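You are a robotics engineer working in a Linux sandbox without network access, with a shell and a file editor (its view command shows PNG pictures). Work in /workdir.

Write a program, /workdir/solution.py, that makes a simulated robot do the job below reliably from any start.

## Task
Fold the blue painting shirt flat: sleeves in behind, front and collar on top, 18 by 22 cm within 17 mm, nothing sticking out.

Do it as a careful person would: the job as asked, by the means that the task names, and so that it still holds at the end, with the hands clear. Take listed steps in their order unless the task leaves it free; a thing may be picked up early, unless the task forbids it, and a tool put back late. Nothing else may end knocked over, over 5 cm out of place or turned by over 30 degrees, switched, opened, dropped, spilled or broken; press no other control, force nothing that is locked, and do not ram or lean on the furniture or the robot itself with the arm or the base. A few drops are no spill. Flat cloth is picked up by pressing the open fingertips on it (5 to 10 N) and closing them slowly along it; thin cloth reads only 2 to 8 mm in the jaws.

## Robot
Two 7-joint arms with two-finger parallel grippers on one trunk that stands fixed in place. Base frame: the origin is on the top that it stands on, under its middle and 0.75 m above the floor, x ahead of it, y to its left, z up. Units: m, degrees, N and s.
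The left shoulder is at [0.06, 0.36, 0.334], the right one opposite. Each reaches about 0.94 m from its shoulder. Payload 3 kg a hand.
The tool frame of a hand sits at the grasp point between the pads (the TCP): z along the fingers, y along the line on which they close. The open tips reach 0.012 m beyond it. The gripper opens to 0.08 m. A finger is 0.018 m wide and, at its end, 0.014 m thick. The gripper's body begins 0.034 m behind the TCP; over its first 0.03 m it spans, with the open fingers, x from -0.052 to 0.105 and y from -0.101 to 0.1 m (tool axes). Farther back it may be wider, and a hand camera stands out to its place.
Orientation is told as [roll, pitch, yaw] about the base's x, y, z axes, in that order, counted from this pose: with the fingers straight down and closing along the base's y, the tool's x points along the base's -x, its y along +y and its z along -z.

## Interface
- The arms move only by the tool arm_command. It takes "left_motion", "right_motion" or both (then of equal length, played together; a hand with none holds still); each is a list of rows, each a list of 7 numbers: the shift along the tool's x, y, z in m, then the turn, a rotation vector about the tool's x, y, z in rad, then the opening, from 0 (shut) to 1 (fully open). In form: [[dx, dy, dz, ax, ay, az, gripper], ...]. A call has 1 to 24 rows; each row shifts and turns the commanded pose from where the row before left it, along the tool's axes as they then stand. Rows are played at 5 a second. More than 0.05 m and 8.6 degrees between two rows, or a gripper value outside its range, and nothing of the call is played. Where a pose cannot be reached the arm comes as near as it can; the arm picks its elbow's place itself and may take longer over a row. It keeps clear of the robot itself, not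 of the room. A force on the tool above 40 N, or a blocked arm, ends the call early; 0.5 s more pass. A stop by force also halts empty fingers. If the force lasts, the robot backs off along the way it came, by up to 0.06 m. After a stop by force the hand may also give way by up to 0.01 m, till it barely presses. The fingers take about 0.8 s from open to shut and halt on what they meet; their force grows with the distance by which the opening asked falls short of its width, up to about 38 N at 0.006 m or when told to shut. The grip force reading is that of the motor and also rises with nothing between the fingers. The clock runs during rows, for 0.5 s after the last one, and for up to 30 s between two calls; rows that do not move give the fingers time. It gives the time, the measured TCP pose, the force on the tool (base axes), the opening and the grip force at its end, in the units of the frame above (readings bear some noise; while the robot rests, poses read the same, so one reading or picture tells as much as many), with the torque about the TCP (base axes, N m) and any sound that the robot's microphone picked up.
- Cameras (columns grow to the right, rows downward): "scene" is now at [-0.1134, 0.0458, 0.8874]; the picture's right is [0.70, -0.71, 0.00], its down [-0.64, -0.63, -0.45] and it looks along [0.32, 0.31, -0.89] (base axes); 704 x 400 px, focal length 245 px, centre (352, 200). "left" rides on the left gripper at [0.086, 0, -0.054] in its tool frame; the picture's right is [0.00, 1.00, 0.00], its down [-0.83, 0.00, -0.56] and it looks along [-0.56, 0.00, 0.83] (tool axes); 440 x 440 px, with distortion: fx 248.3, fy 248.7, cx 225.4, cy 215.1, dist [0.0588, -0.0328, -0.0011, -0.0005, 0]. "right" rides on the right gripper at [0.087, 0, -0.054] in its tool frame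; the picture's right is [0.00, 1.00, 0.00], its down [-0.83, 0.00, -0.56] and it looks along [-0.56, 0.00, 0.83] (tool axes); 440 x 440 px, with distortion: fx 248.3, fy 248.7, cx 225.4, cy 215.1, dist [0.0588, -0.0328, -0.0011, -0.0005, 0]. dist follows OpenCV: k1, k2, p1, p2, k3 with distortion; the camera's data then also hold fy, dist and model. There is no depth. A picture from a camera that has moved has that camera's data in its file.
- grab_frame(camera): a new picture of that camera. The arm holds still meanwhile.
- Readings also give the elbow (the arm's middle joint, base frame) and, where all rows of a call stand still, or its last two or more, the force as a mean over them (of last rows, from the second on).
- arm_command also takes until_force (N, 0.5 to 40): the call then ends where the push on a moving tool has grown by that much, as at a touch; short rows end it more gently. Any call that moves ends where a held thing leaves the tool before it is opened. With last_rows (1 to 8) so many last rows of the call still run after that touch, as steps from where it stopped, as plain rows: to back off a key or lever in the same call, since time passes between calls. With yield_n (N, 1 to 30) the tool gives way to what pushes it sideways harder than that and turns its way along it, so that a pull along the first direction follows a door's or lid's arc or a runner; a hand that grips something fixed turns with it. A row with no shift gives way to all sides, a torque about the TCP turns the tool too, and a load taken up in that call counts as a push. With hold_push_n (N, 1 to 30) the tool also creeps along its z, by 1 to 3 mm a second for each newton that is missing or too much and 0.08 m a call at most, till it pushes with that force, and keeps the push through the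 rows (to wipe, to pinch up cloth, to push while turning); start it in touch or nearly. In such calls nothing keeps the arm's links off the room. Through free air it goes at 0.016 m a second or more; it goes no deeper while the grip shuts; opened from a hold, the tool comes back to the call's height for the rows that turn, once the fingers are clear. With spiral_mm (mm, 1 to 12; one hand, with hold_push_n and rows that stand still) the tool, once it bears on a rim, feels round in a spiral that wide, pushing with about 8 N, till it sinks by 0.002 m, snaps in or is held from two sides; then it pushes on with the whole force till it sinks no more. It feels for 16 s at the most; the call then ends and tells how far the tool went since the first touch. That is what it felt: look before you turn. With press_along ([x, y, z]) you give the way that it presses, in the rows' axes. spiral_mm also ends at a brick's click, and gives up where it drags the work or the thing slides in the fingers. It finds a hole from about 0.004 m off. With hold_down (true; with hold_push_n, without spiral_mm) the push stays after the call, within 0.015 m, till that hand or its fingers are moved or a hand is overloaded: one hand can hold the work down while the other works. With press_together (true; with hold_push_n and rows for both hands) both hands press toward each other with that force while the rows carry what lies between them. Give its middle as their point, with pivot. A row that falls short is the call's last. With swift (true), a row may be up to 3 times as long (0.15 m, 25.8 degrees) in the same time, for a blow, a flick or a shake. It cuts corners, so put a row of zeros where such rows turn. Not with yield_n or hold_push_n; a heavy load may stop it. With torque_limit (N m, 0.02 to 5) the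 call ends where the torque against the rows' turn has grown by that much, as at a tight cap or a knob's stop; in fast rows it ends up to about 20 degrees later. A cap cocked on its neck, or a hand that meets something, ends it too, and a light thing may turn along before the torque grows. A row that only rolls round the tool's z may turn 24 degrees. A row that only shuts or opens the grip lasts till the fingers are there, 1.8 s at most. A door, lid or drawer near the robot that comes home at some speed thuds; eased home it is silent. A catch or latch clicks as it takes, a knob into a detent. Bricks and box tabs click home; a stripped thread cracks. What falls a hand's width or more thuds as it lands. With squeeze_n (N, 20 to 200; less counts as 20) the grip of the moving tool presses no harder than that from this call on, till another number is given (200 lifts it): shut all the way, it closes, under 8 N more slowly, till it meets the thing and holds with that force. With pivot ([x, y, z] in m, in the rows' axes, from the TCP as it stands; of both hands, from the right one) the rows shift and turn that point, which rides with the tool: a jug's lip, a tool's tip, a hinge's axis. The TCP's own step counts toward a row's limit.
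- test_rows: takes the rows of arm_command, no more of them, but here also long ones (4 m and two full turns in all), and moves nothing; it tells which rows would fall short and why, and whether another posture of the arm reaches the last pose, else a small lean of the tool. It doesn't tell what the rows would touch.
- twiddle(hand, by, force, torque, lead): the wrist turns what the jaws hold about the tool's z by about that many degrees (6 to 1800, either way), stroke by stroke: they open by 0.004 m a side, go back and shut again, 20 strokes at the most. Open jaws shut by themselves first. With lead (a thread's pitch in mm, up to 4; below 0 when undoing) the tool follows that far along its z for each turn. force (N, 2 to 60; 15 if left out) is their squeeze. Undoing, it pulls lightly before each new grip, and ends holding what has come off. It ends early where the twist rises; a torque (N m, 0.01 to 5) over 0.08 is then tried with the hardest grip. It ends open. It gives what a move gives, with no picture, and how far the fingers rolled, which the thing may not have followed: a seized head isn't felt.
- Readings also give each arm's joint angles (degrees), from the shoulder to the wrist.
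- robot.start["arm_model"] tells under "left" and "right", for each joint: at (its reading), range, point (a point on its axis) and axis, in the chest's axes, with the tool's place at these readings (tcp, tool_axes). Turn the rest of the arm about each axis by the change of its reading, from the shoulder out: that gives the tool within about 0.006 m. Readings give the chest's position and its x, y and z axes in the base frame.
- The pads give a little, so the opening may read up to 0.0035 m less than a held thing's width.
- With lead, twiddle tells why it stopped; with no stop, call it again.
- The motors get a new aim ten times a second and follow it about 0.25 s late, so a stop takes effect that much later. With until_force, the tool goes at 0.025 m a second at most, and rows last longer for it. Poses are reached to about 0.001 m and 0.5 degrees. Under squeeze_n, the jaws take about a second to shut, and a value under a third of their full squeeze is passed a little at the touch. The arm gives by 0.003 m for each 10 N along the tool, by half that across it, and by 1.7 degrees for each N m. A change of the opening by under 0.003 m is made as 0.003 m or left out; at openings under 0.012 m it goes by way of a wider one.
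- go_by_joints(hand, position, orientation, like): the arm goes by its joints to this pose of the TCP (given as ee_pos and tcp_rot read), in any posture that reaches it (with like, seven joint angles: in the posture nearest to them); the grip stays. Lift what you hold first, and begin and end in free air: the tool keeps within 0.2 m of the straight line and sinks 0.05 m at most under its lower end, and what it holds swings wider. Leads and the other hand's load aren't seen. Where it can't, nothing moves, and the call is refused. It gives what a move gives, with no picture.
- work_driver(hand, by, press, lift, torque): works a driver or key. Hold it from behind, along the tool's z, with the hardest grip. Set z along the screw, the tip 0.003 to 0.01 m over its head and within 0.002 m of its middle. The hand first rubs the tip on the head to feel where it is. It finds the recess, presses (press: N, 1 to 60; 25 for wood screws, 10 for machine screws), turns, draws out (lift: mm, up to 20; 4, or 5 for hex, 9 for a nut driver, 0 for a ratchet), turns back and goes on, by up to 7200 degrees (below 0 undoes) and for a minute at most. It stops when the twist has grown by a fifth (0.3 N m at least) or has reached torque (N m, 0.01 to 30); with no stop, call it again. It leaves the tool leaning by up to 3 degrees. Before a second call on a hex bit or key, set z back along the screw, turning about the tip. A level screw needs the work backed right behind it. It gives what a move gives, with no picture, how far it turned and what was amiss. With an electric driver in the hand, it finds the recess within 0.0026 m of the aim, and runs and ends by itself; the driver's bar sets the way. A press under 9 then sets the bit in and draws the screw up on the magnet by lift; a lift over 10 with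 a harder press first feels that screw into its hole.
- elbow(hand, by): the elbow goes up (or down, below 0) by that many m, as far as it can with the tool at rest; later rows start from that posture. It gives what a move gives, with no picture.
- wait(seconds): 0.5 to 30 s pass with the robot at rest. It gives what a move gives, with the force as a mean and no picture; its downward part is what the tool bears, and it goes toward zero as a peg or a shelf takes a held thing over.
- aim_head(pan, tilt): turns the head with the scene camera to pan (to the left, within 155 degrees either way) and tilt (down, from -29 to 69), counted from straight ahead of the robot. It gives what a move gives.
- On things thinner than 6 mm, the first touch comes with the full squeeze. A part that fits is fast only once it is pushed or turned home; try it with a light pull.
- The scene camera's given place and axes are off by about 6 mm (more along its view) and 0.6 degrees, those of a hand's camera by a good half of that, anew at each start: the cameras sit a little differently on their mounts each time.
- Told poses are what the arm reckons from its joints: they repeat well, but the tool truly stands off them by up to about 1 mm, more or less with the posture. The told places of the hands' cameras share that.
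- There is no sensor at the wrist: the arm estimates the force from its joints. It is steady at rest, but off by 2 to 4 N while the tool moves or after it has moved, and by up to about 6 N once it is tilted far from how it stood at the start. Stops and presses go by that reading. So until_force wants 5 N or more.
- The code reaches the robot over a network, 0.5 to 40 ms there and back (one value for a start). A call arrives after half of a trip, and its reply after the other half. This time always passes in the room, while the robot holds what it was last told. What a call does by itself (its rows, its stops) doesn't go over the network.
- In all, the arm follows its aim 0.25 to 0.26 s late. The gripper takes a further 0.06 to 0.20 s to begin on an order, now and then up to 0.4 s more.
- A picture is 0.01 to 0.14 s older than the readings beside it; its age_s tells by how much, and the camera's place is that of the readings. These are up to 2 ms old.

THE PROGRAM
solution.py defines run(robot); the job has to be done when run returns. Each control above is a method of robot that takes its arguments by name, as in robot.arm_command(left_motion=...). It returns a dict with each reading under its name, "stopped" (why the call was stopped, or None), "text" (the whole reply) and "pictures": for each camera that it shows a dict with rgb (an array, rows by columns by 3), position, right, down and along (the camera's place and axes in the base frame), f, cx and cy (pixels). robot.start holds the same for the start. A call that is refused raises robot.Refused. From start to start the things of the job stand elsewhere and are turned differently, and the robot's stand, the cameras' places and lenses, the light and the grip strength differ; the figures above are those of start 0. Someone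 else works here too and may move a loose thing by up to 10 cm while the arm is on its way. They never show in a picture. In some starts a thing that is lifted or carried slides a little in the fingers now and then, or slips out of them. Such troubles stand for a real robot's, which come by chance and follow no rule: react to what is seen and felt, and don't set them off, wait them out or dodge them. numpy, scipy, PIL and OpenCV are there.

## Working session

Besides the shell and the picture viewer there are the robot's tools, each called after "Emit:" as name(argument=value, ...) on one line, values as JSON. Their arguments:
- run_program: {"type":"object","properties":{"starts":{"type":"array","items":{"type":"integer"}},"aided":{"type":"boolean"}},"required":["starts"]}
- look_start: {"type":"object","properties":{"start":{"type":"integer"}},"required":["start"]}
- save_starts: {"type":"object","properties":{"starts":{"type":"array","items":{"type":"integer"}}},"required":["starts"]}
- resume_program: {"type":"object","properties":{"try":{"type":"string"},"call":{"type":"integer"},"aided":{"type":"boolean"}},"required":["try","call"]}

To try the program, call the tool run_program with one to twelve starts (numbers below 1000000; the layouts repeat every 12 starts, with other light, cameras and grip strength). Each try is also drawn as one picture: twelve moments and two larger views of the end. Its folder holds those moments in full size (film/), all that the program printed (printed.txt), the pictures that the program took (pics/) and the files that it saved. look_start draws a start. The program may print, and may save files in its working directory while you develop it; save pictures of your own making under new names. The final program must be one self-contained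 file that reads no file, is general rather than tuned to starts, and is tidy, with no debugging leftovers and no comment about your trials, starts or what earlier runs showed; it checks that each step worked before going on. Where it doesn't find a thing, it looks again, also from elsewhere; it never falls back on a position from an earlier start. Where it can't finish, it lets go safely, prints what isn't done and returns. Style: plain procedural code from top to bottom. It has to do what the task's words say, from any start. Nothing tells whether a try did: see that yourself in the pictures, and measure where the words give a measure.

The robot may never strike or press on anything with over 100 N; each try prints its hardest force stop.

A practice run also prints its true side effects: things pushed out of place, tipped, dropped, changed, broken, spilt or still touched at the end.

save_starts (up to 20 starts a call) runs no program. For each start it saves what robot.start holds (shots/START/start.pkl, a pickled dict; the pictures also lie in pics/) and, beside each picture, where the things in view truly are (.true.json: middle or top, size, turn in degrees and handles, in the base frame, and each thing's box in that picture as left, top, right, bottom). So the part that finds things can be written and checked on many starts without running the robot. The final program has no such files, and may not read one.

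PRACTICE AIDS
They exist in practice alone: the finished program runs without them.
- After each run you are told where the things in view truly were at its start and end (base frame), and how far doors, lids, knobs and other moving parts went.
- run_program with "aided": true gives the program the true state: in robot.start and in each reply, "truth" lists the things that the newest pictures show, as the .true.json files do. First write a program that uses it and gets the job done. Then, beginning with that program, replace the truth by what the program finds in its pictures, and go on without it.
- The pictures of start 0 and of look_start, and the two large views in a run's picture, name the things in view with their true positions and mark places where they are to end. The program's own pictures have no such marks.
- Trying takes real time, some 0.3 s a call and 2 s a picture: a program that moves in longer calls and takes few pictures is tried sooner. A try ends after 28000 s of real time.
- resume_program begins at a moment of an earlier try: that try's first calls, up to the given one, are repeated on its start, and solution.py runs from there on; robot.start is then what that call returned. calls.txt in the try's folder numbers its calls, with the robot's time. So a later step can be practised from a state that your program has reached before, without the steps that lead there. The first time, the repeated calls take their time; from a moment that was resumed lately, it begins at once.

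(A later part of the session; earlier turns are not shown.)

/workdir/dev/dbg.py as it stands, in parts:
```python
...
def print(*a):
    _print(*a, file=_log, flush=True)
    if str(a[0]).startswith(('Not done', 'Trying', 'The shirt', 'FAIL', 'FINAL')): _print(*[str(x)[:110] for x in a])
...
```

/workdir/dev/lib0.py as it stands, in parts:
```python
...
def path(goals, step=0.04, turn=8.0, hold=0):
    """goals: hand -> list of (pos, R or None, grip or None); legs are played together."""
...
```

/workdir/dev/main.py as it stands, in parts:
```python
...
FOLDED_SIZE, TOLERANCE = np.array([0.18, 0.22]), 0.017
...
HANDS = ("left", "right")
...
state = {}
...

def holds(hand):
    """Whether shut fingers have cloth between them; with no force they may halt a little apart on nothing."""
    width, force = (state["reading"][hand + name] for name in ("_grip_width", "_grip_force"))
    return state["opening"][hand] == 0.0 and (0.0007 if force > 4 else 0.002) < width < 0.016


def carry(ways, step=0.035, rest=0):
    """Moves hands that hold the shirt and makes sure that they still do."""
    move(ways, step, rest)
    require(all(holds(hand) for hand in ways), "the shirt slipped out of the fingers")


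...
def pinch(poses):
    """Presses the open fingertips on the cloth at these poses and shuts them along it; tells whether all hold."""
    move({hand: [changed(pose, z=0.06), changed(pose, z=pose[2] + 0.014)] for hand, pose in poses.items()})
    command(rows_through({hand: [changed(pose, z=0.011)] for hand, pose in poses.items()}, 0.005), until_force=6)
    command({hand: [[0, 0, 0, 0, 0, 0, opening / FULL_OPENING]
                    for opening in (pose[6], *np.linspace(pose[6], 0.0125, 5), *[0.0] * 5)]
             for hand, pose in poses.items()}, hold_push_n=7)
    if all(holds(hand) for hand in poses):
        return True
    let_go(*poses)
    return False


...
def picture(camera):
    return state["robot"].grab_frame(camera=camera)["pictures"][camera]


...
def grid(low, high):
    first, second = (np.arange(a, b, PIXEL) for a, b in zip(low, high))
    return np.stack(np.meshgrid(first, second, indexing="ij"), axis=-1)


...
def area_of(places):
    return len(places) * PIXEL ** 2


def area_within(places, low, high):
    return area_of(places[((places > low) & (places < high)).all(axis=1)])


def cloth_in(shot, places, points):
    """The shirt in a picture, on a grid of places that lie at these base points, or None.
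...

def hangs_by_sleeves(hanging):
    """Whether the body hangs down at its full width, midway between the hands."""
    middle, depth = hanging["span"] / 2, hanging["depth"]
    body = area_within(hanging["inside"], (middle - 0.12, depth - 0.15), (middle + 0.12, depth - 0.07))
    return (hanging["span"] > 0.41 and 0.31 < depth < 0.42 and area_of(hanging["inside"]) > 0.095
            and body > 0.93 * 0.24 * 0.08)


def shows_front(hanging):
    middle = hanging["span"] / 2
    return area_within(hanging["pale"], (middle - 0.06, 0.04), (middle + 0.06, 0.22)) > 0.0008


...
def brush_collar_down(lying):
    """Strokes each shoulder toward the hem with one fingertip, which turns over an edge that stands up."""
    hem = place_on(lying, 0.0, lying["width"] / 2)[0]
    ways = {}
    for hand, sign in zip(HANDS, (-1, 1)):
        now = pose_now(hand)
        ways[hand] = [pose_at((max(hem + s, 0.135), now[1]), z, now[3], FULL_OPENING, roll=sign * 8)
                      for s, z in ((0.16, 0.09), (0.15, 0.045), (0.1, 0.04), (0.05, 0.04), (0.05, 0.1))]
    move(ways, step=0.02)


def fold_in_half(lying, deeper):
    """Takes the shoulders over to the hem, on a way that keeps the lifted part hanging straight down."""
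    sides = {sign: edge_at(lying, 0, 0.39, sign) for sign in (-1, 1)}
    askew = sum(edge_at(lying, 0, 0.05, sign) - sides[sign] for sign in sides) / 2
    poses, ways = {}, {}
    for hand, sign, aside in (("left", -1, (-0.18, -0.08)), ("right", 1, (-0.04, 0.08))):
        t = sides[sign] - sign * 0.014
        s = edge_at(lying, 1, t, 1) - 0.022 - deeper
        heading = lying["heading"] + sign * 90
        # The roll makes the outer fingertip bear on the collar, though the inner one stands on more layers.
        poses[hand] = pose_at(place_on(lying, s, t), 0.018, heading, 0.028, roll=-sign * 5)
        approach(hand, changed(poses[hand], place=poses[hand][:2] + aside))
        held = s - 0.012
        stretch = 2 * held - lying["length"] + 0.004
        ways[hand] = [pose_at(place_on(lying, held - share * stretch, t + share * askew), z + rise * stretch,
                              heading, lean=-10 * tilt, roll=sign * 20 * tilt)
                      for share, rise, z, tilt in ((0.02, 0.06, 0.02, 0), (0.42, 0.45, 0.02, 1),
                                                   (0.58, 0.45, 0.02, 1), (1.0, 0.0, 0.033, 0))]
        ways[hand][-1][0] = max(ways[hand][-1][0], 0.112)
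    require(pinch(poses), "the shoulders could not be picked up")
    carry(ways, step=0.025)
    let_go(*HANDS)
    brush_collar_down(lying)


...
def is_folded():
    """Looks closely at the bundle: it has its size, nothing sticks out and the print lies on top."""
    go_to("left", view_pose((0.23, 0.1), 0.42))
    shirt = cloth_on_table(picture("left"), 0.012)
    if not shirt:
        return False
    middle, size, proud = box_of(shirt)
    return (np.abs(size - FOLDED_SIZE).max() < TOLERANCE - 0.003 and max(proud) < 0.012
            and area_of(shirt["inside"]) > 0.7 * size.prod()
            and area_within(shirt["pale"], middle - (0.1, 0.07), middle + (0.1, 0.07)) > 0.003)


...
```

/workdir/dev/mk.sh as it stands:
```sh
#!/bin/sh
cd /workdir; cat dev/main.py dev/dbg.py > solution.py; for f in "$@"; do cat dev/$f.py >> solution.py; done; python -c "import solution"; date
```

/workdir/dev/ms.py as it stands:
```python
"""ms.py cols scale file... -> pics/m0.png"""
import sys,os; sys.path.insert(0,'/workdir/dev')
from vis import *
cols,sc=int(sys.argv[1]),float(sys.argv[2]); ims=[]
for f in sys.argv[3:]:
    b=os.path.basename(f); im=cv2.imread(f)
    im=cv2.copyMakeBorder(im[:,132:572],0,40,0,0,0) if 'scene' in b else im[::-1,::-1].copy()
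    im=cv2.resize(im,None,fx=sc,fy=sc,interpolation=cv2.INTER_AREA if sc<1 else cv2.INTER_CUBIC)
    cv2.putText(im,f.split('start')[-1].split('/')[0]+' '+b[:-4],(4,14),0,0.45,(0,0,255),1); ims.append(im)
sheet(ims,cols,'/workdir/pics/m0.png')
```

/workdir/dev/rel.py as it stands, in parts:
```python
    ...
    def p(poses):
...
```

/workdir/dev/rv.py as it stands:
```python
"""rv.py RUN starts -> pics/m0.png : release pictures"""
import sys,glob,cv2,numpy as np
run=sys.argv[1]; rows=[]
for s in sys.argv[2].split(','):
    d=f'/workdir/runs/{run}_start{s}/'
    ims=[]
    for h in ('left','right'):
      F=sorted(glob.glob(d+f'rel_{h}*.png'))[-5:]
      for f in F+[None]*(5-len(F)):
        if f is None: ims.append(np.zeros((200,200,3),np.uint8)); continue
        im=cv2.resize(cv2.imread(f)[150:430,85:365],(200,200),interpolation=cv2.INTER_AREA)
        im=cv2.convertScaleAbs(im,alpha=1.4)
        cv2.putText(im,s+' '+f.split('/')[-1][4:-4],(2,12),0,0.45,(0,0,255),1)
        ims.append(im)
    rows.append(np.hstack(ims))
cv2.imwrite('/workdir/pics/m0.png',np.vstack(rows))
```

View /workdir/pics/m0.png

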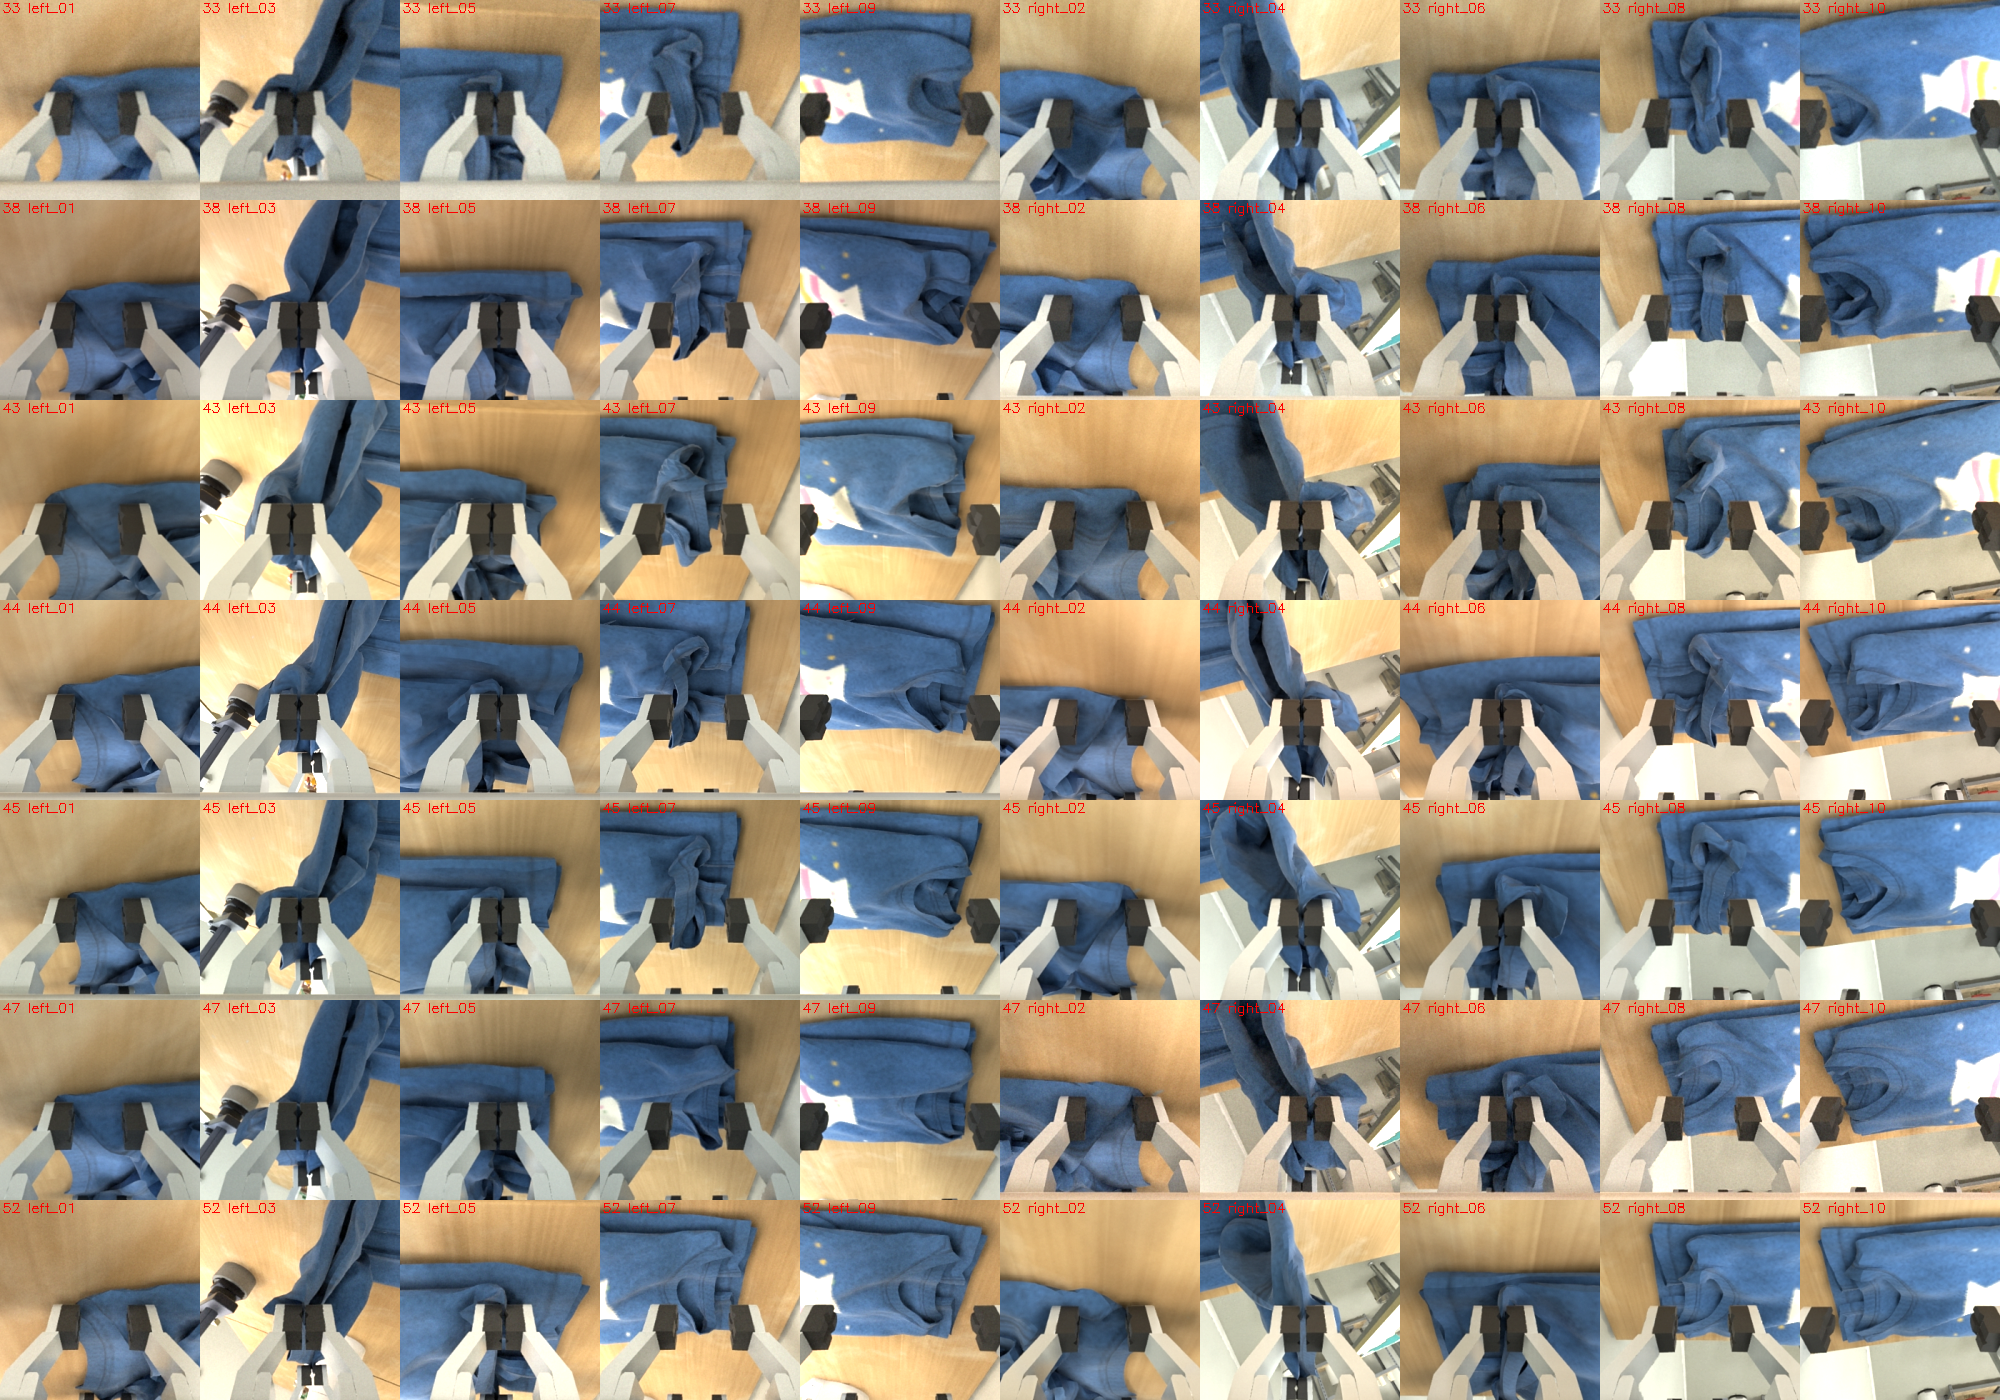

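View /workdir/pics/m1.png

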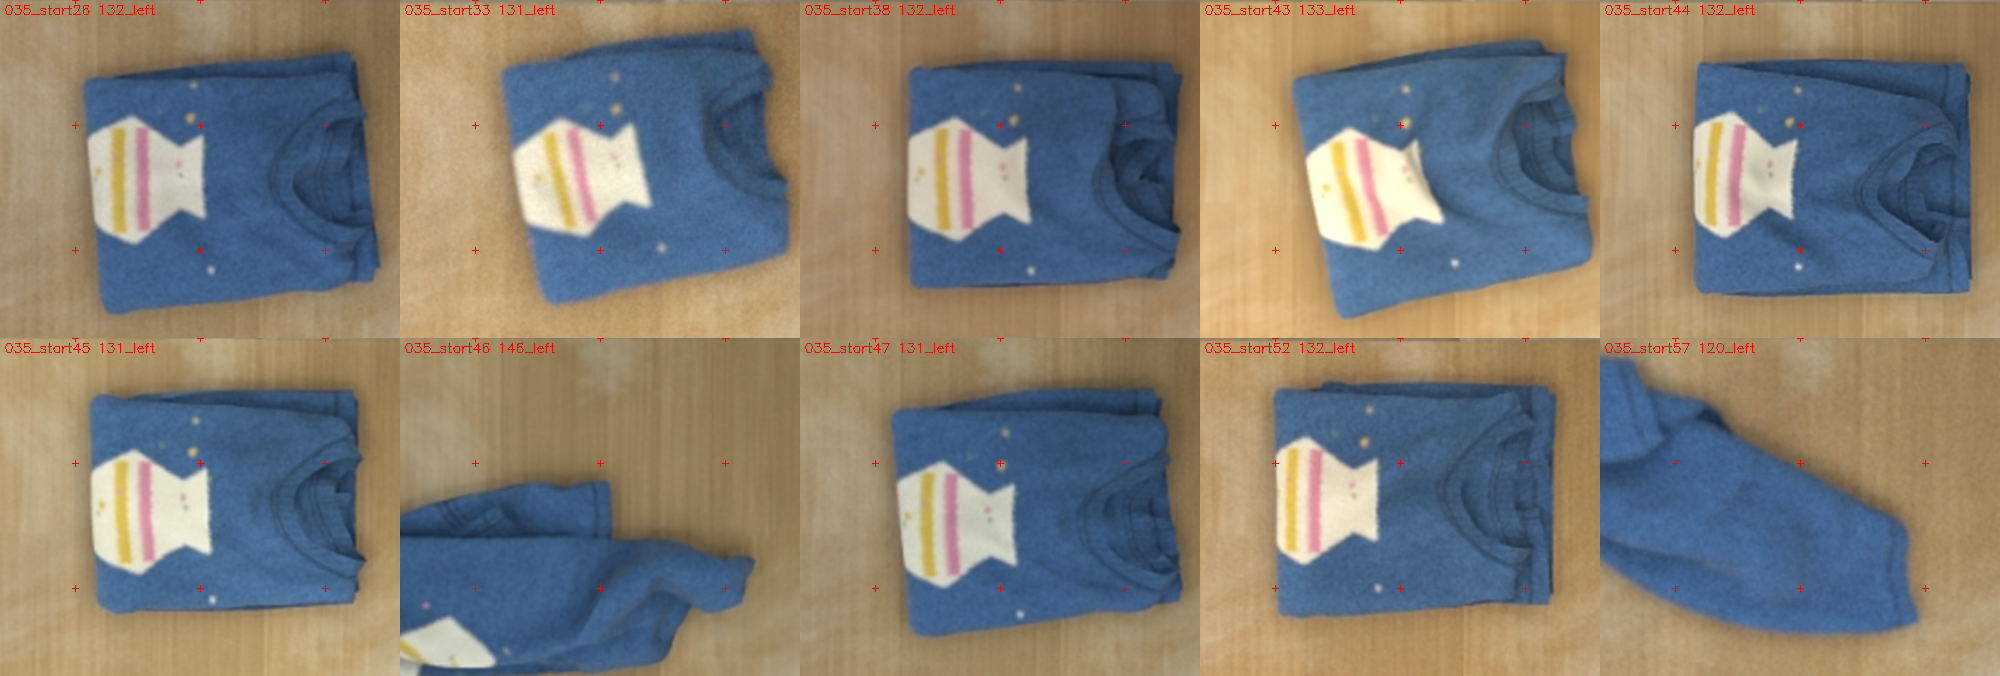

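```bash
cd /workdir && echo == 46; grep -B7 "^ERROR" runs/035_start46/log.txt | cut -c1-250; echo == 57; grep -B5 -E "^ERROR|STAGE 3" runs/035_start57/log.txt | grep -v truth| cut -c1-220;  echo == 26; grep -B4 "^ERROR" runs/035_start26/log.txt | grep -v truth| cut -c1-220; ls runs/035_start46/pics/*.png runs/035_start57/pics/*.png| xargs -n1 basename | tr '\n' ' '
```

```text
== 46
111.2/590 n=11 hold_push_n | r 0.156 0.095 0.015 227 F[ 0 -1  7] w2.9 g4 J[ 29  37   2 118  -2  24] e0.23 
114.9/612 n=16  | l 0.481 0.067 0.520 -45 F[-1  0  0] w1.9 g32 J[ 38 -38  -4 126  -3  92] e0.94 | r 0.210 0.340 0.516 135 F[-1  0  0] w1.9 g32 J[ 21 -40   5 128   3  92] e0.37 
118.1/630 n=6 until_force | l 0.528 0.019 0.520 -46 F[ 1 -2  1] w1.9 g32 J[ 36 -44  -9 130  -6  94] e0.97 | r 0.162 0.388 0.521 135 F[0 3 0] w1.9 g32 J[ 19 -44  -1 130  -1  94] e0.37 
119.3/640 n=3  | l 0.523 0.023 0.520 -45 F[0 1 0] w1.9 g32 J[ 36 -43  -9 129  -6  94] e0.97 | r 0.166 0.383 0.520 135 F[-1  1  0] w1.9 g32 J[ 20 -44  -1 130   0  94] e0.37 
      truth scene [[0.441, 0.115, 0.187], [0.234, 0.314, 0.188], [0.166, 0.383, 0.503], [0.519, 0.018, 0.501], [0.32, 0.179, 0.425]] [0.533 0.   ] 0.18 0.514
HANG span 0.507 depth 0.364 area 0.117 mid 0.003 True True
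120.3/651 n=13  | l 0.530 0.025 0.514 -42 F[0 2 1] w1.9 g32 J[ 35 -44  -7 131  -6  94] e0.97 | r 0.162 0.361 0.513 138 F[ 1  1 -1] w1.9 g32 J[ 21 -40   0 129  -1  92] e0.36 stopped in row 3 (right hand): the force on the tool passed its limit at 40 N
ERROR RuntimeError('a move was stopped: stopped in row 3 (right hand): the force on the tool passed its limit at 40 N (the readings are from after the stop); the commanded pose is now the measured one') ['advance', 'lay_out_hem', 'lay_out_lower_edge'
--
232.3/1124 n=14  | l 0.509 0.211 0.070 0 F[1 3 0] w2.9 g4 J[ 34   2  22 165   3  22] e0.72 | r 0.134 0.210 0.070 180 F[0 0 1] w3.6 g4 J[ 19  18   4 141 -33  20] e0.23 
234.1/1130 n=4  | l 0.509 0.211 0.140 0 F[ 2  2 -2] w30.0 g0 J[ 36 -14  23 166  13  38] e0.81 | r 0.135 0.210 0.139 180 F[0 0 0] w29.8 g0 J[ 15   7  10 143 -23  28] e0.26 
235.2/1133 n=3  | r 0.220 0.210 0.151 180 F[0 0 0] w29.8 g0 J[ 17   3  17 147  -2  30] e0.28 
237.8/1134 swing | r 0.221 0.459 0.450 90 F[-1  1  0] w29.8 g0 J[ 18 -65   2 150   2  94] e0.42 
238.9/1135 n=3  | l 0.440 0.210 0.150 0 F[0 3 0] w30.0 g0 J[ 33  -9  24 160   8  28] e0.78 
241.0/1136 swing | l 0.340 0.029 0.387 90 F[ 1 -2  1] w30.0 g0 J[ 29  -5 -10 117  30  84] e0.76 
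      truth left [[0.098, 0.174, 0.006], [0.282, 0.137, 0.016], [0.548, 0.121, 0.005], [0.211, 0.121, 0.001], [0.446, 0.198, 0.003]] [0.101 0.47 ] 0.36 0.049
ERROR RuntimeError('the hem does not lie open') ['advance', 'take_hem', 'require']
== 57
186.1/739 swing | r 0.220 0.457 0.450 90 F[ 2 -2  1] w30.4 g0 J[ 18 -64   2 150   2  94] e0.42 
187.2/740 n=3  | l 0.436 0.141 0.150 -157 F[-1 -1  0] w29.9 g0 J[ 34  -8  11 160   4  28] e0.77 
193.0/743 swing | l 0.339 0.029 0.387 90 F[-1  0 -2] w29.9 g0 J[ 30  -5 -10 118  30  84] e0.76 
BOX [0.1941 0.447 ] [0.0038 0.0082] pale 0.0021
STAGE 3 -> 0 area 0.0799 {'origin': [0.083, 0.035], 'heading': 1.863, 'width': 0.188, 'length': 0.437}
--
207.6/793 n=11 hold_push_n | l 0.521 0.073 0.016 -12 F[ 1 -1  7] w3.1 g7 J[ 23  16   5 161 -28  19] e0.66 
208.5/799 n=2  | r 0.163 0.456 0.450 90 F[ 1 -2  1] w80.1 g0 J[ 16 -59  -4 148  -3  91] e0.41 
211.2/817 n=11  | l 0.421 0.151 0.448 -12 F[ 0 -1 -2] w2.4 g4 J[ 27 -22  17 121   2  94] e0.85 
213.2/828 swing | l 0.150 0.190 0.559 -20 F[-1  0  0] w2.2 g4 J[45 11  3 76  5 76] e0.67 
217.3/850 n=18  | l 0.537 0.020 0.108 -20 F[ 0 -2 -1] w2.0 g3 J[ 30  -7  -7 166 -19  33] e0.77 
ERROR RuntimeError('the shirt slipped out of the fingers') ['advance', 'lay_out_hem', 'trail_from_left_hand', 'carry', 'require']
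== 26
174.7/695 n=3  | l 0.424 0.338 0.031 -158 F[ 0 -1  0] w30.5 g0 J[ 60  22   8 148 -14  11] e0.63 | r 0.099 0.262 0.030 2 F[0 0 0] w29.5 g0 J[ 17  22   1 146   0  12] e0.21 
176.3/703 n=4 until_force | l 0.424 0.338 0.015 -159 F[ 0 -1  2] w32.9 g2 J[ 62  24   6 147 -16   9] e0.62 | r 0.098 0.260 0.015 2 F[0 0 2] w29.5 g0 J[ 18  25   0 144  -1  10] e0.21 
184.2/742 n=11 hold_push_n | l 0.424 0.338 0.015 -158 F[-2  0  7] w2.2 g4 J[ 62  24   6 147 -16   9] e0.62 | r 0.097 0.260 0.015 2 F[-1  0  7] w2.9 g9 J[ 17  25   0 144   0  10] e0.21 
187.5/760 n=14  | l 0.430 0.142 0.028 -158 F[ 0 -1  1] w1.9 g4 J[ 37  18   4 156 -13   6] e0.64 | r 0.101 0.177 0.026 2 F[0 0 0] w2.4 g7 J[ 22  30   0 131   0  20] e0.22 
ERROR RuntimeError('the shirt slipped out of the fingers') ['advance', 'fold_near_side', 'arc_over', 'carry', 'require']
000_left.png 000_right.png 000_scene.png 003_scene.png 005_left.png 009_left.png 013_left.png 026_right.png 030_right.png 034_right.png 037_right.png 046_right.png 050_right.png 059_scene.png 067_right.png 071_right.png 080_scene.png 090_left.png 094_left.png 106_right.png 110_right.png 118_scene.png 125_right.png 128_right.png 136_scene.png 145_left.png 146_left.png 000_left.png 000_right.png 000_scene.png 003_scene.png 005_left.png 009_left.png 013_left.png 026_right.png 030_right.png 039_scene.png 049_left.png 070_left.png 086_left.png 103_left.png 106_left.png 120_left.png 
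```

```bash
cd /workdir && grep -B1 HANG runs/035_start46/log.txt | cut -c1-190; python - <<'E'
import glob,re
miss=[];ok=[]
for f in sorted(glob.glob('runs/0[23]*/log.txt')):
    if int(f.split('/')[1][:3])<24: continue
    L=[l for l in open(f).read().split('\n') if re.match(r'\s*\d+\.\d/|MISS',l)]
    for i,l in enumerate(L):
        if 'hold_push_n' in l:
            m=any(x.startswith('MISS') for x in L[i+1:i+3])
            x=[(float(w),int(g)) for w,g in re.findall(r'w([\d.]+) g(\d+)',l)]
            (miss if m else ok).append(x)
print('miss',miss)
print('ok low',sorted(p for x in ok for p in x if p[0]<2.3 and p[1]<12))
E
P=runs/035_start46/pics; Q=runs/035_start57/pics; python dev/ms.py 5 0.8 $P/118_scene.png $P/125_right.png $P/128_right.png $P/136_scene.png $P/145_left.png $Q/070_left.png $Q/086_left.png $Q/103_left.png; for r in 032 033 035; do grep -h -B1 -E "^STAGE 3" runs/${r}_*/log.txt | grep BOX | cut -c6-11 | tr '\n' ' '; done
```

```text
      truth scene [[0.347, 0.237, 0.276], [0.201, 0.354, 0.408], [0.199, 0.319, 0.284], [0.512, 0.025, 0.501], [0.382, 0.152, 0.317]] [0.497 0.   ] 0.17 0.515
HANG span 0.485 depth 0.275 area 0.080 mid -0.028 False False
--
      truth scene [[0.441, 0.115, 0.187], [0.234, 0.314, 0.188], [0.166, 0.383, 0.503], [0.519, 0.018, 0.501], [0.32, 0.179, 0.425]] [0.533 0.   ] 0.18 0.514
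HANG span 0.507 depth 0.364 area 0.117 mid 0.003 True True
--
      truth scene [[0.206, 0.343, 0.25], [0.4, 0.128, 0.232], [0.514, 0.032, 0.501], [0.188, 0.396, 0.44], [0.344, 0.21, 0.406]] [0.505 0.001] 0.17 0.52
HANG span 0.488 depth 0.286 area 0.092 mid -0.036 False False
--
      truth scene [[0.173, 0.375, 0.506], [0.28, 0.204, 0.294], [0.51, 0.036, 0.501], [0.271, 0.311, 0.193], [0.428, 0.122, 0.278]] [0.493 0.001] 0.19 0.519
HANG span 0.475 depth 0.361 area 0.101 mid 0.004 True True
miss [[(0.0, 30), (3.6, 7)], [(0.0, 29), (3.7, 38)], [(0.0, 30), (3.4, 38)], [(0.0, 16), (4.6, 5)], [(0.0, 15), (6.2, 7)], [(0.6, 2), (3.4, 12)], [(1.0, 2), (3.8, 5)], [(1.8, 1), (3.5, 9)], [(2.1, 3), (0.6, 2)], [(3.0, 5), (0.0, 22)], [(3.6, 8), (0.0, 22)], [(0.0, 28), (4.3, 7)], [(0.0, 27)], [(0.0, 27), (0.0, 27)], [(0.0, 26), (3.7, 33)], [(24.5, 0)], [(0.0, 35)], [(0.0, 34)], [(0.0, 30), (3.4, 12)], [(0.0, 26), (3.5, 4)], [(0.7, 1), (2.9, 9)], [(2.9, 7), (1.1, 1)], [(0.0, 33)], [(0.0, 25)]]
ok low [(1.4, 1), (1.7, 2), (1.9, 5), (1.9, 8), (2.2, 4), (2.2, 11)]
0.181  0.189  0.1832 0.1737 0.18   0.1843 0.1875 0.194  0.1809 0.171  0.1809 0.181  0.198  0.1783 0.177  0.1748 0.1818 0.1778 0.1873 0.1756 0.1778 0.178  0.1815 0.1832 0.1846 0.177  0.1863 0.1878 0.171  0.1815 0.1775 0.1941 
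```

View /workdir/pics/m0.png

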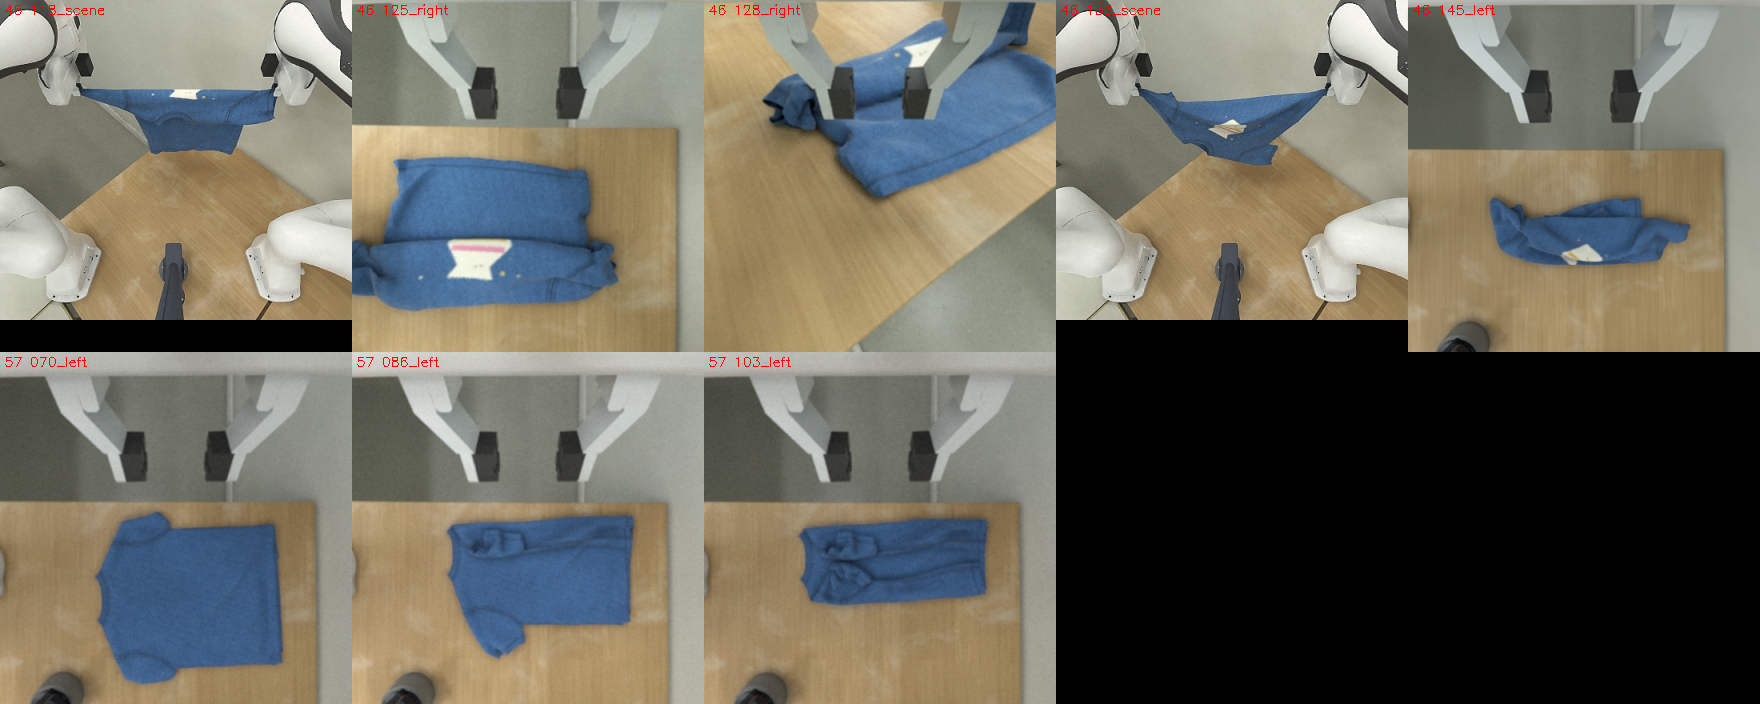

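```bash
cd /workdir && sed -n 1,40p dev/vis.py | head -50; cat > dev/hang.py <<'E'
import glob,re,ast,sys,json,pickle,os
sys.path.insert(0,'/workdir/dev')
import numpy as np, cv2
import main as M
def load(f):
    j=json.load(open(f[:-4]+'.json')); j={k:(np.array(v) if isinstance(v,list) else v) for k,v in j.items()}
    j['rgb']=cv2.imread(f)[:,:,::-1]; return j
out=[]
for f in sorted(glob.glob('/workdir/runs/0*/log.txt')):
    L=open(f).read().split('\n'); d=os.path.dirname(f)
    H=[(i,l) for i,l in enumerate(L) if l.startswith('HANG span') and 'truth scene' in L[i-1]]
    P=sorted(glob.glob(d+'/pics/*_scene.png'))[-len(H):]
    if not H or int(d.split('/')[-1][:3])<20: continue
    for (i,l),p in zip(H,P):
        c=ast.literal_eval(L[i-1][L[i-1].index('[['):L[i-1].index(']]')+2])
        span=float(l.split()[2])
        start,end=np.array([0.35,-0.01-span/2,0.52]),np.array([0.35,-0.01+span/2,0.52])
        places=M.grid((-0.15,-0.04),(span+0.15,0.52))
        pts=start+places[...,:1]*np.array([0,1,0])-places[...,1:]*np.array([0,0,1.])
        s=M.cloth_in(load(p),places,pts)
        lab='S' if min(c[2][2],c[3][2])>0.38 and max(c[0][2],c[1][2])<0.3 else 'x'
        out.append((lab,d.split('/')[-1],p,dict(s,span=span,depth=s['outline'][:,1].max()),c))
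pickle.dump(out,open('/tmp/hang.pkl','wb')); print(len(out))
E
python dev/hang.py; python - <<'E'
import pickle,sys,numpy as np
sys.path.insert(0,'/workdir/dev'); import main as M
D=pickle.load(open('/tmp/hang.pkl','rb'))
def feat(h):
    mid=h['inside'][:,0].mean(); d=h['depth']
    ins=h['inside']
    low=np.array([ins[np.abs(ins[:,0]-mid-x)<0.002,1].max(initial=0) for x in np.linspace(-0.11,0.11,12)])
    x=np.linspace(-0.11,0.11,12); p=np.polyfit(x,low,1)
    return np.round([d,M.area_of(ins),np.ptp(low),p[0],np.abs(low-np.polyval(p,x)).max(), M.area_within(h['pale'],(h['span']/2-0.06,0.04),(h['span']/2+0.06,0.22))*1e3],3)
S=np.array([feat(r[3]) for r in D if r[0]=='S']); print(len(S)); print(np.percentile(S,[0,2,10,50,90,98,100],axis=0).round(3))
for r in D:
    if r[0]!='S': print(r[1],feat(r[3]),[round(p[2],2) for p in r[4]])
E
```

```text
import numpy as np, cv2, json, pickle
def load(png):
    d=json.load(open(png[:-4]+'.json'))
    d={k:(np.array(v) if isinstance(v,list) else v) for k,v in d.items()}
    d['rgb']=cv2.imread(png)[:,:,::-1].copy()
    return d
def project(pic,P):
    P=np.asarray(P,float); d=P-pic['position']
    z=d@pic['along']; zz=np.maximum(z,1e-3); x=d@pic['right']/zz; y=d@pic['down']/zz
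    if 'dist' in pic:
        k1,k2,p1,p2,k3=pic['dist']; r2=np.minimum(x*x+y*y,2.2); s=1+k1*r2+k2*r2*r2+k3*r2**3
        x,y=x*s+2*p1*x*y+p2*(r2+2*x*x), y*s+p1*(r2+2*y*y)+2*p2*x*y
    uv=np.stack([pic['cx']+pic['f']*x,pic['cy']+pic.get('fy',pic['f'])*y],-1)
    uv[z<1e-3]=-1e4
    return uv
def top(pic,x0=-0.2,x1=0.8,y0=-0.5,y1=0.5,res=0.002,z=0.0,grid=True):
    xs=np.arange(x1,x0,-res); ys=np.arange(y1,y0,-res)
    X,Y=np.meshgrid(xs,ys,indexing='ij')
    uv=project(pic,np.stack([X,Y,np.full_like(X,z)],-1)).astype(np.float32)
    im=cv2.remap(pic['rgb'],uv[...,0],uv[...,1],cv2.INTER_CUBIC)[:,:,::-1].copy()
    if grid:
        for x in np.arange(np.ceil(x0*10),x1*10)/10:
            for y in np.arange(np.ceil(y0*10),y1*10)/10:
                cv2.drawMarker(im,(int(round((y1-y)/res)),int(round((x1-x)/res))),(0,0,255),cv2.MARKER_CROSS,10 if abs(x)+abs(y)<1e-6 else 4,1)
    return im
def sheet(ims,cols,path=None):
    h=max(i.shape[0] for i in ims); w=max(i.shape[1] for i in ims)
    rows=(len(ims)+cols-1)//cols
    out=np.zeros((rows*h,cols*w,3),np.uint8)
    for k,i in enumerate(ims): out[k//cols*h:k//cols*h+i.shape[0],k%cols*w:k%cols*w+i.shape[1]]=i
    if path: cv2.imwrite(path,out)
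    return out
77
58
[[ 2.860e-01  9.200e-02  1.100e-02 -2.400e-01  5.000e-03  0.000e+00]
 [ 3.180e-01  9.900e-02  1.200e-02 -1.910e-01  6.000e-03  0.000e+00]
 [ 3.270e-01  1.030e-01  1.500e-02 -1.020e-01  7.000e-03  5.396e+00]
 [ 3.540e-01  1.180e-01  2.600e-02  1.300e-02  1.100e-02  6.837e+00]
 [ 3.700e-01  1.230e-01  4.300e-02  1.030e-01  2.300e-02  7.728e+00]
 [ 3.850e-01  1.270e-01  6.100e-02  1.280e-01  3.800e-02  7.992e+00]
 [ 3.880e-01  1.280e-01  7.800e-02  1.330e-01  4.500e-02  8.015e+00]]
028_start13 [ 0.232  0.083  0.044 -0.066  0.023  0.071] [0.29, 0.44, 0.27, 0.5, 0.31]
028_start19 [0.339 0.099 0.116 0.552 0.031 0.   ] [0.49, 0.35, 0.46, 0.23, 0.35]
028_start19 [0.349 0.105 0.123 0.609 0.022 0.   ] [0.49, 0.36, 0.48, 0.22, 0.33]
028_start19 [ 0.261  0.088  0.04  -0.088  0.024  0.   ] [0.5, 0.34, 0.49, 0.23, 0.32]
028_start19 [ 0.303  0.103  0.116 -0.535  0.04   0.153] [0.5, 0.27, 0.32, 0.33, 0.48]
028_start19 [0.299 0.087 0.127 0.146 0.098 0.   ] [0.52, 0.3, 0.41, 0.25, 0.38]
028_start19 [0.337 0.101 0.103 0.487 0.021 0.   ] [0.52, 0.32, 0.49, 0.21, 0.31]
028_start19 [ 0.274  0.095  0.066 -0.331  0.015  0.148] [0.31, 0.41, 0.29, 0.51, 0.34]
028_start19 [ 0.293  0.091  0.065 -0.314  0.016  0.   ] [0.29, 0.51, 0.28, 0.51, 0.32]
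028_start19 [0.304 0.088 0.099 0.222 0.057 0.064] [0.31, 0.5, 0.26, 0.45, 0.38]
028_start19 [0.282 0.084 0.106 0.397 0.054 0.62 ] [0.3, 0.5, 0.29, 0.42, 0.42]
033_start26 [ 0.23   0.079  0.043 -0.146  0.016  0.063] [0.3, 0.47, 0.28, 0.5, 0.32]
033_start28 [ 0.294  0.087  0.099 -0.009  0.062  0.209] [0.3, 0.43, 0.28, 0.51, 0.32]
033_start39 [ 0.272  0.079  0.107 -0.105  0.052  0.415] [0.3, 0.43, 0.3, 0.51, 0.34]
033_start45 [ 0.292  0.091  0.05  -0.159  0.019  0.   ] [0.3, 0.5, 0.2, 0.5, 0.28]
033_start45 [0.356 0.099 0.098 0.255 0.078 4.448] [0.29, 0.51, 0.21, 0.45, 0.33]
033_start45 [0.255 0.081 0.112 0.494 0.033 1.708] [0.51, 0.29, 0.37, 0.29, 0.43]
035_start46 [ 0.275  0.08   0.092 -0.067  0.049  0.451] [0.28, 0.41, 0.28, 0.5, 0.32]
035_start46 [ 0.359  0.101  0.104 -0.431  0.022  4.548] [0.51, 0.29, 0.5, 0.19, 0.28]
```

```bash
cd /workdir && ls runs/035_start33/pics | tail -3; for d in runs/03[235]_*; do grep -B2 -E "STAGE 4 -> 4" $d/log.txt | head -2 | tr '\n' ' ' | sed -E 's/.*\]\] (\[[^]]*\]).*BOX (\[[^]]*\]).*/\1 \2/' ; echo " $d"; done | grep '^\[' | head -40; python - <<'E'
import json,glob
f=sorted(glob.glob('/workdir/shots/*/pics/*.true.json'))[0]
print(open(f).read()[:1500])
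E
```

```text
129_left.png
131_left.json
131_left.png
[0.173 0.211] [0.1824 0.2231] runs/032_start24
[0.171 0.203] [0.193  0.2146] runs/032_start25
[0.162 0.203] [0.186  0.2245] runs/032_start26
[0.213 0.164] [0.1724 0.2211] runs/032_start27
[0.162 0.212] [0.1868 0.2279] runs/032_start29
[0.188 0.208] [0.1925 0.2183] runs/032_start30
[0.175 0.209] [0.189 0.212] runs/032_start31
[0.164 0.218] [0.1822 0.2265] runs/032_start32
[0.161 0.213] [0.1691 0.2151] runs/032_start33
[0.164 0.199] [0.1864 0.214 ] runs/032_start34
[0.16  0.214] [0.1782 0.2205] runs/032_start35
[0.176 0.207] [0.1753 0.217 ] runs/033_start28
[0.17  0.208] [0.1735 0.2113] runs/033_start33
[0.17  0.206] [0.1794 0.2182] runs/033_start36
[0.175 0.207] [0.1845 0.2194] runs/033_start37
[0.177 0.209] [0.19 0.22] runs/033_start39
[0.18  0.214] [0.1836 0.2213] runs/033_start40
[0.168 0.209] [0.177 0.222] runs/033_start41
[0.169 0.208] [0.1781 0.2219] runs/033_start42
[0.177 0.207] [0.1874 0.2196] runs/035_start26
[0.179 0.199] [0.1923 0.2077] runs/035_start33
[0.169 0.204] [0.1767 0.2121] runs/035_start38
[0.151 0.208] [0.191  0.2138] runs/035_start43
[0.181 0.206] [0.1839 0.216 ] runs/035_start44
[0.168 0.202] [0.1712 0.2099] runs/035_start45
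[0.167 0.203] [0.1845 0.2147] runs/035_start47
[0.172 0.215] [0.1826 0.219 ] runs/035_start52
{"time_s": 0.0, "things": [{"name": "blue painting shirt", "centre": [0.295, 0.14, 0.022], "corners": [[0.423, 0.129, 0.005], [0.336, 0.244, 0.015], [0.211, 0.186, 0.016], [0.268, 0.033, 0.011]], "top_z": 0.065, "own_corners": [[0.301, 0.196, 0.003], [0.298, 0.134, 0.002], [0.225, 0.143, 0.001], [0.416, 0.12, 0.002]], "lies_open": 0.22, "neck": [0.302, 0.083, 0.002], "box": [-6, -17, 127, 99]}]}
```

```bash
cd /workdir && python - <<'E'
s=open('dev/main.py').read()
old=s[s.index('def hangs_by_sleeves(hanging):'):s.index('def shows_front(hanging):')]
s=s.replace(old,'''def hangs_by_sleeves(hanging):
    """Whether the shirt hangs deep between the hands, with a long and level lower edge."""
    middle, depth = hanging["inside"][:, 0].mean(), hanging["depth"]
    return (hanging["span"] > 0.41 and 0.31 < depth < 0.42
            and all(area_within(hanging["inside"], (place - 0.002, depth - 0.085), (place + 0.002, depth))
                    for place in (middle - 0.11, middle + 0.11)))


''')
old=s[s.index('def holds(hand):'):s.index('def carry(')]
s=s.replace(old,'''def holds(hand):
    return state["opening"][hand] == 0.0 and 0.0007 < state["reading"][hand + "_grip_width"] < 0.016


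def has_caught(hand):
    """Whether fingers that have just shut hold cloth; with no force they may halt a little apart on nothing."""
    width, force = (state["reading"][hand + name] for name in ("_grip_width", "_grip_force"))
    return holds(hand) and (force > 3 or width > 0.0018)


''')
s=s.replace('if all(holds(hand) for hand in poses):','if all(has_caught(hand) for hand in poses):')
s=s.replace('((0.16, 0.09), (0.15, 0.045), (0.1, 0.04), (0.05, 0.04), (0.05, 0.1))','((0.16, 0.09), (0.15, 0.05), (0.11, 0.047), (0.065, 0.047), (0.05, 0.1))')
s=s.replace('lying["length"] + 0.004','lying["length"] - 0.002')
s=s.replace('np.abs(size - FOLDED_SIZE).max() < TOLERANCE - 0.003','np.abs(size - FOLDED_SIZE).max() < TOLERANCE - 0.004')
open('dev/main.py','w').write(s)
E
python - <<'E'
import pickle,sys,numpy as np
sys.path.insert(0,'/workdir/dev'); import main as M
D=pickle.load(open('/tmp/hang.pkl','rb'))
print([(r[0],r[1]) for r in D if (r[0]=='S')!=bool(M.hangs_by_sleeves(r[3]))])
E
cat > dev/rel.py <<'E'

def look():
    for h in HANDS:
        shot = picture(h)
        state['n'] = state.get('n', 0) + 1
        cv2.imwrite('rel_%s_%02d.png' % (h, state['n']), np.asarray(shot['rgb'])[:, :, ::-1])
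_brush = brush_collar_down
def brush_collar_down(lying):
    look(); _brush(lying); look()
E
sed -i 's/\[-5:\]/[-2:]/; s/(5-len(F))/(2-len(F))/' dev/rv.py; dev/mk.sh short rel
```

```text
[('S', '035_start46')]
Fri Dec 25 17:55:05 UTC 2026
```

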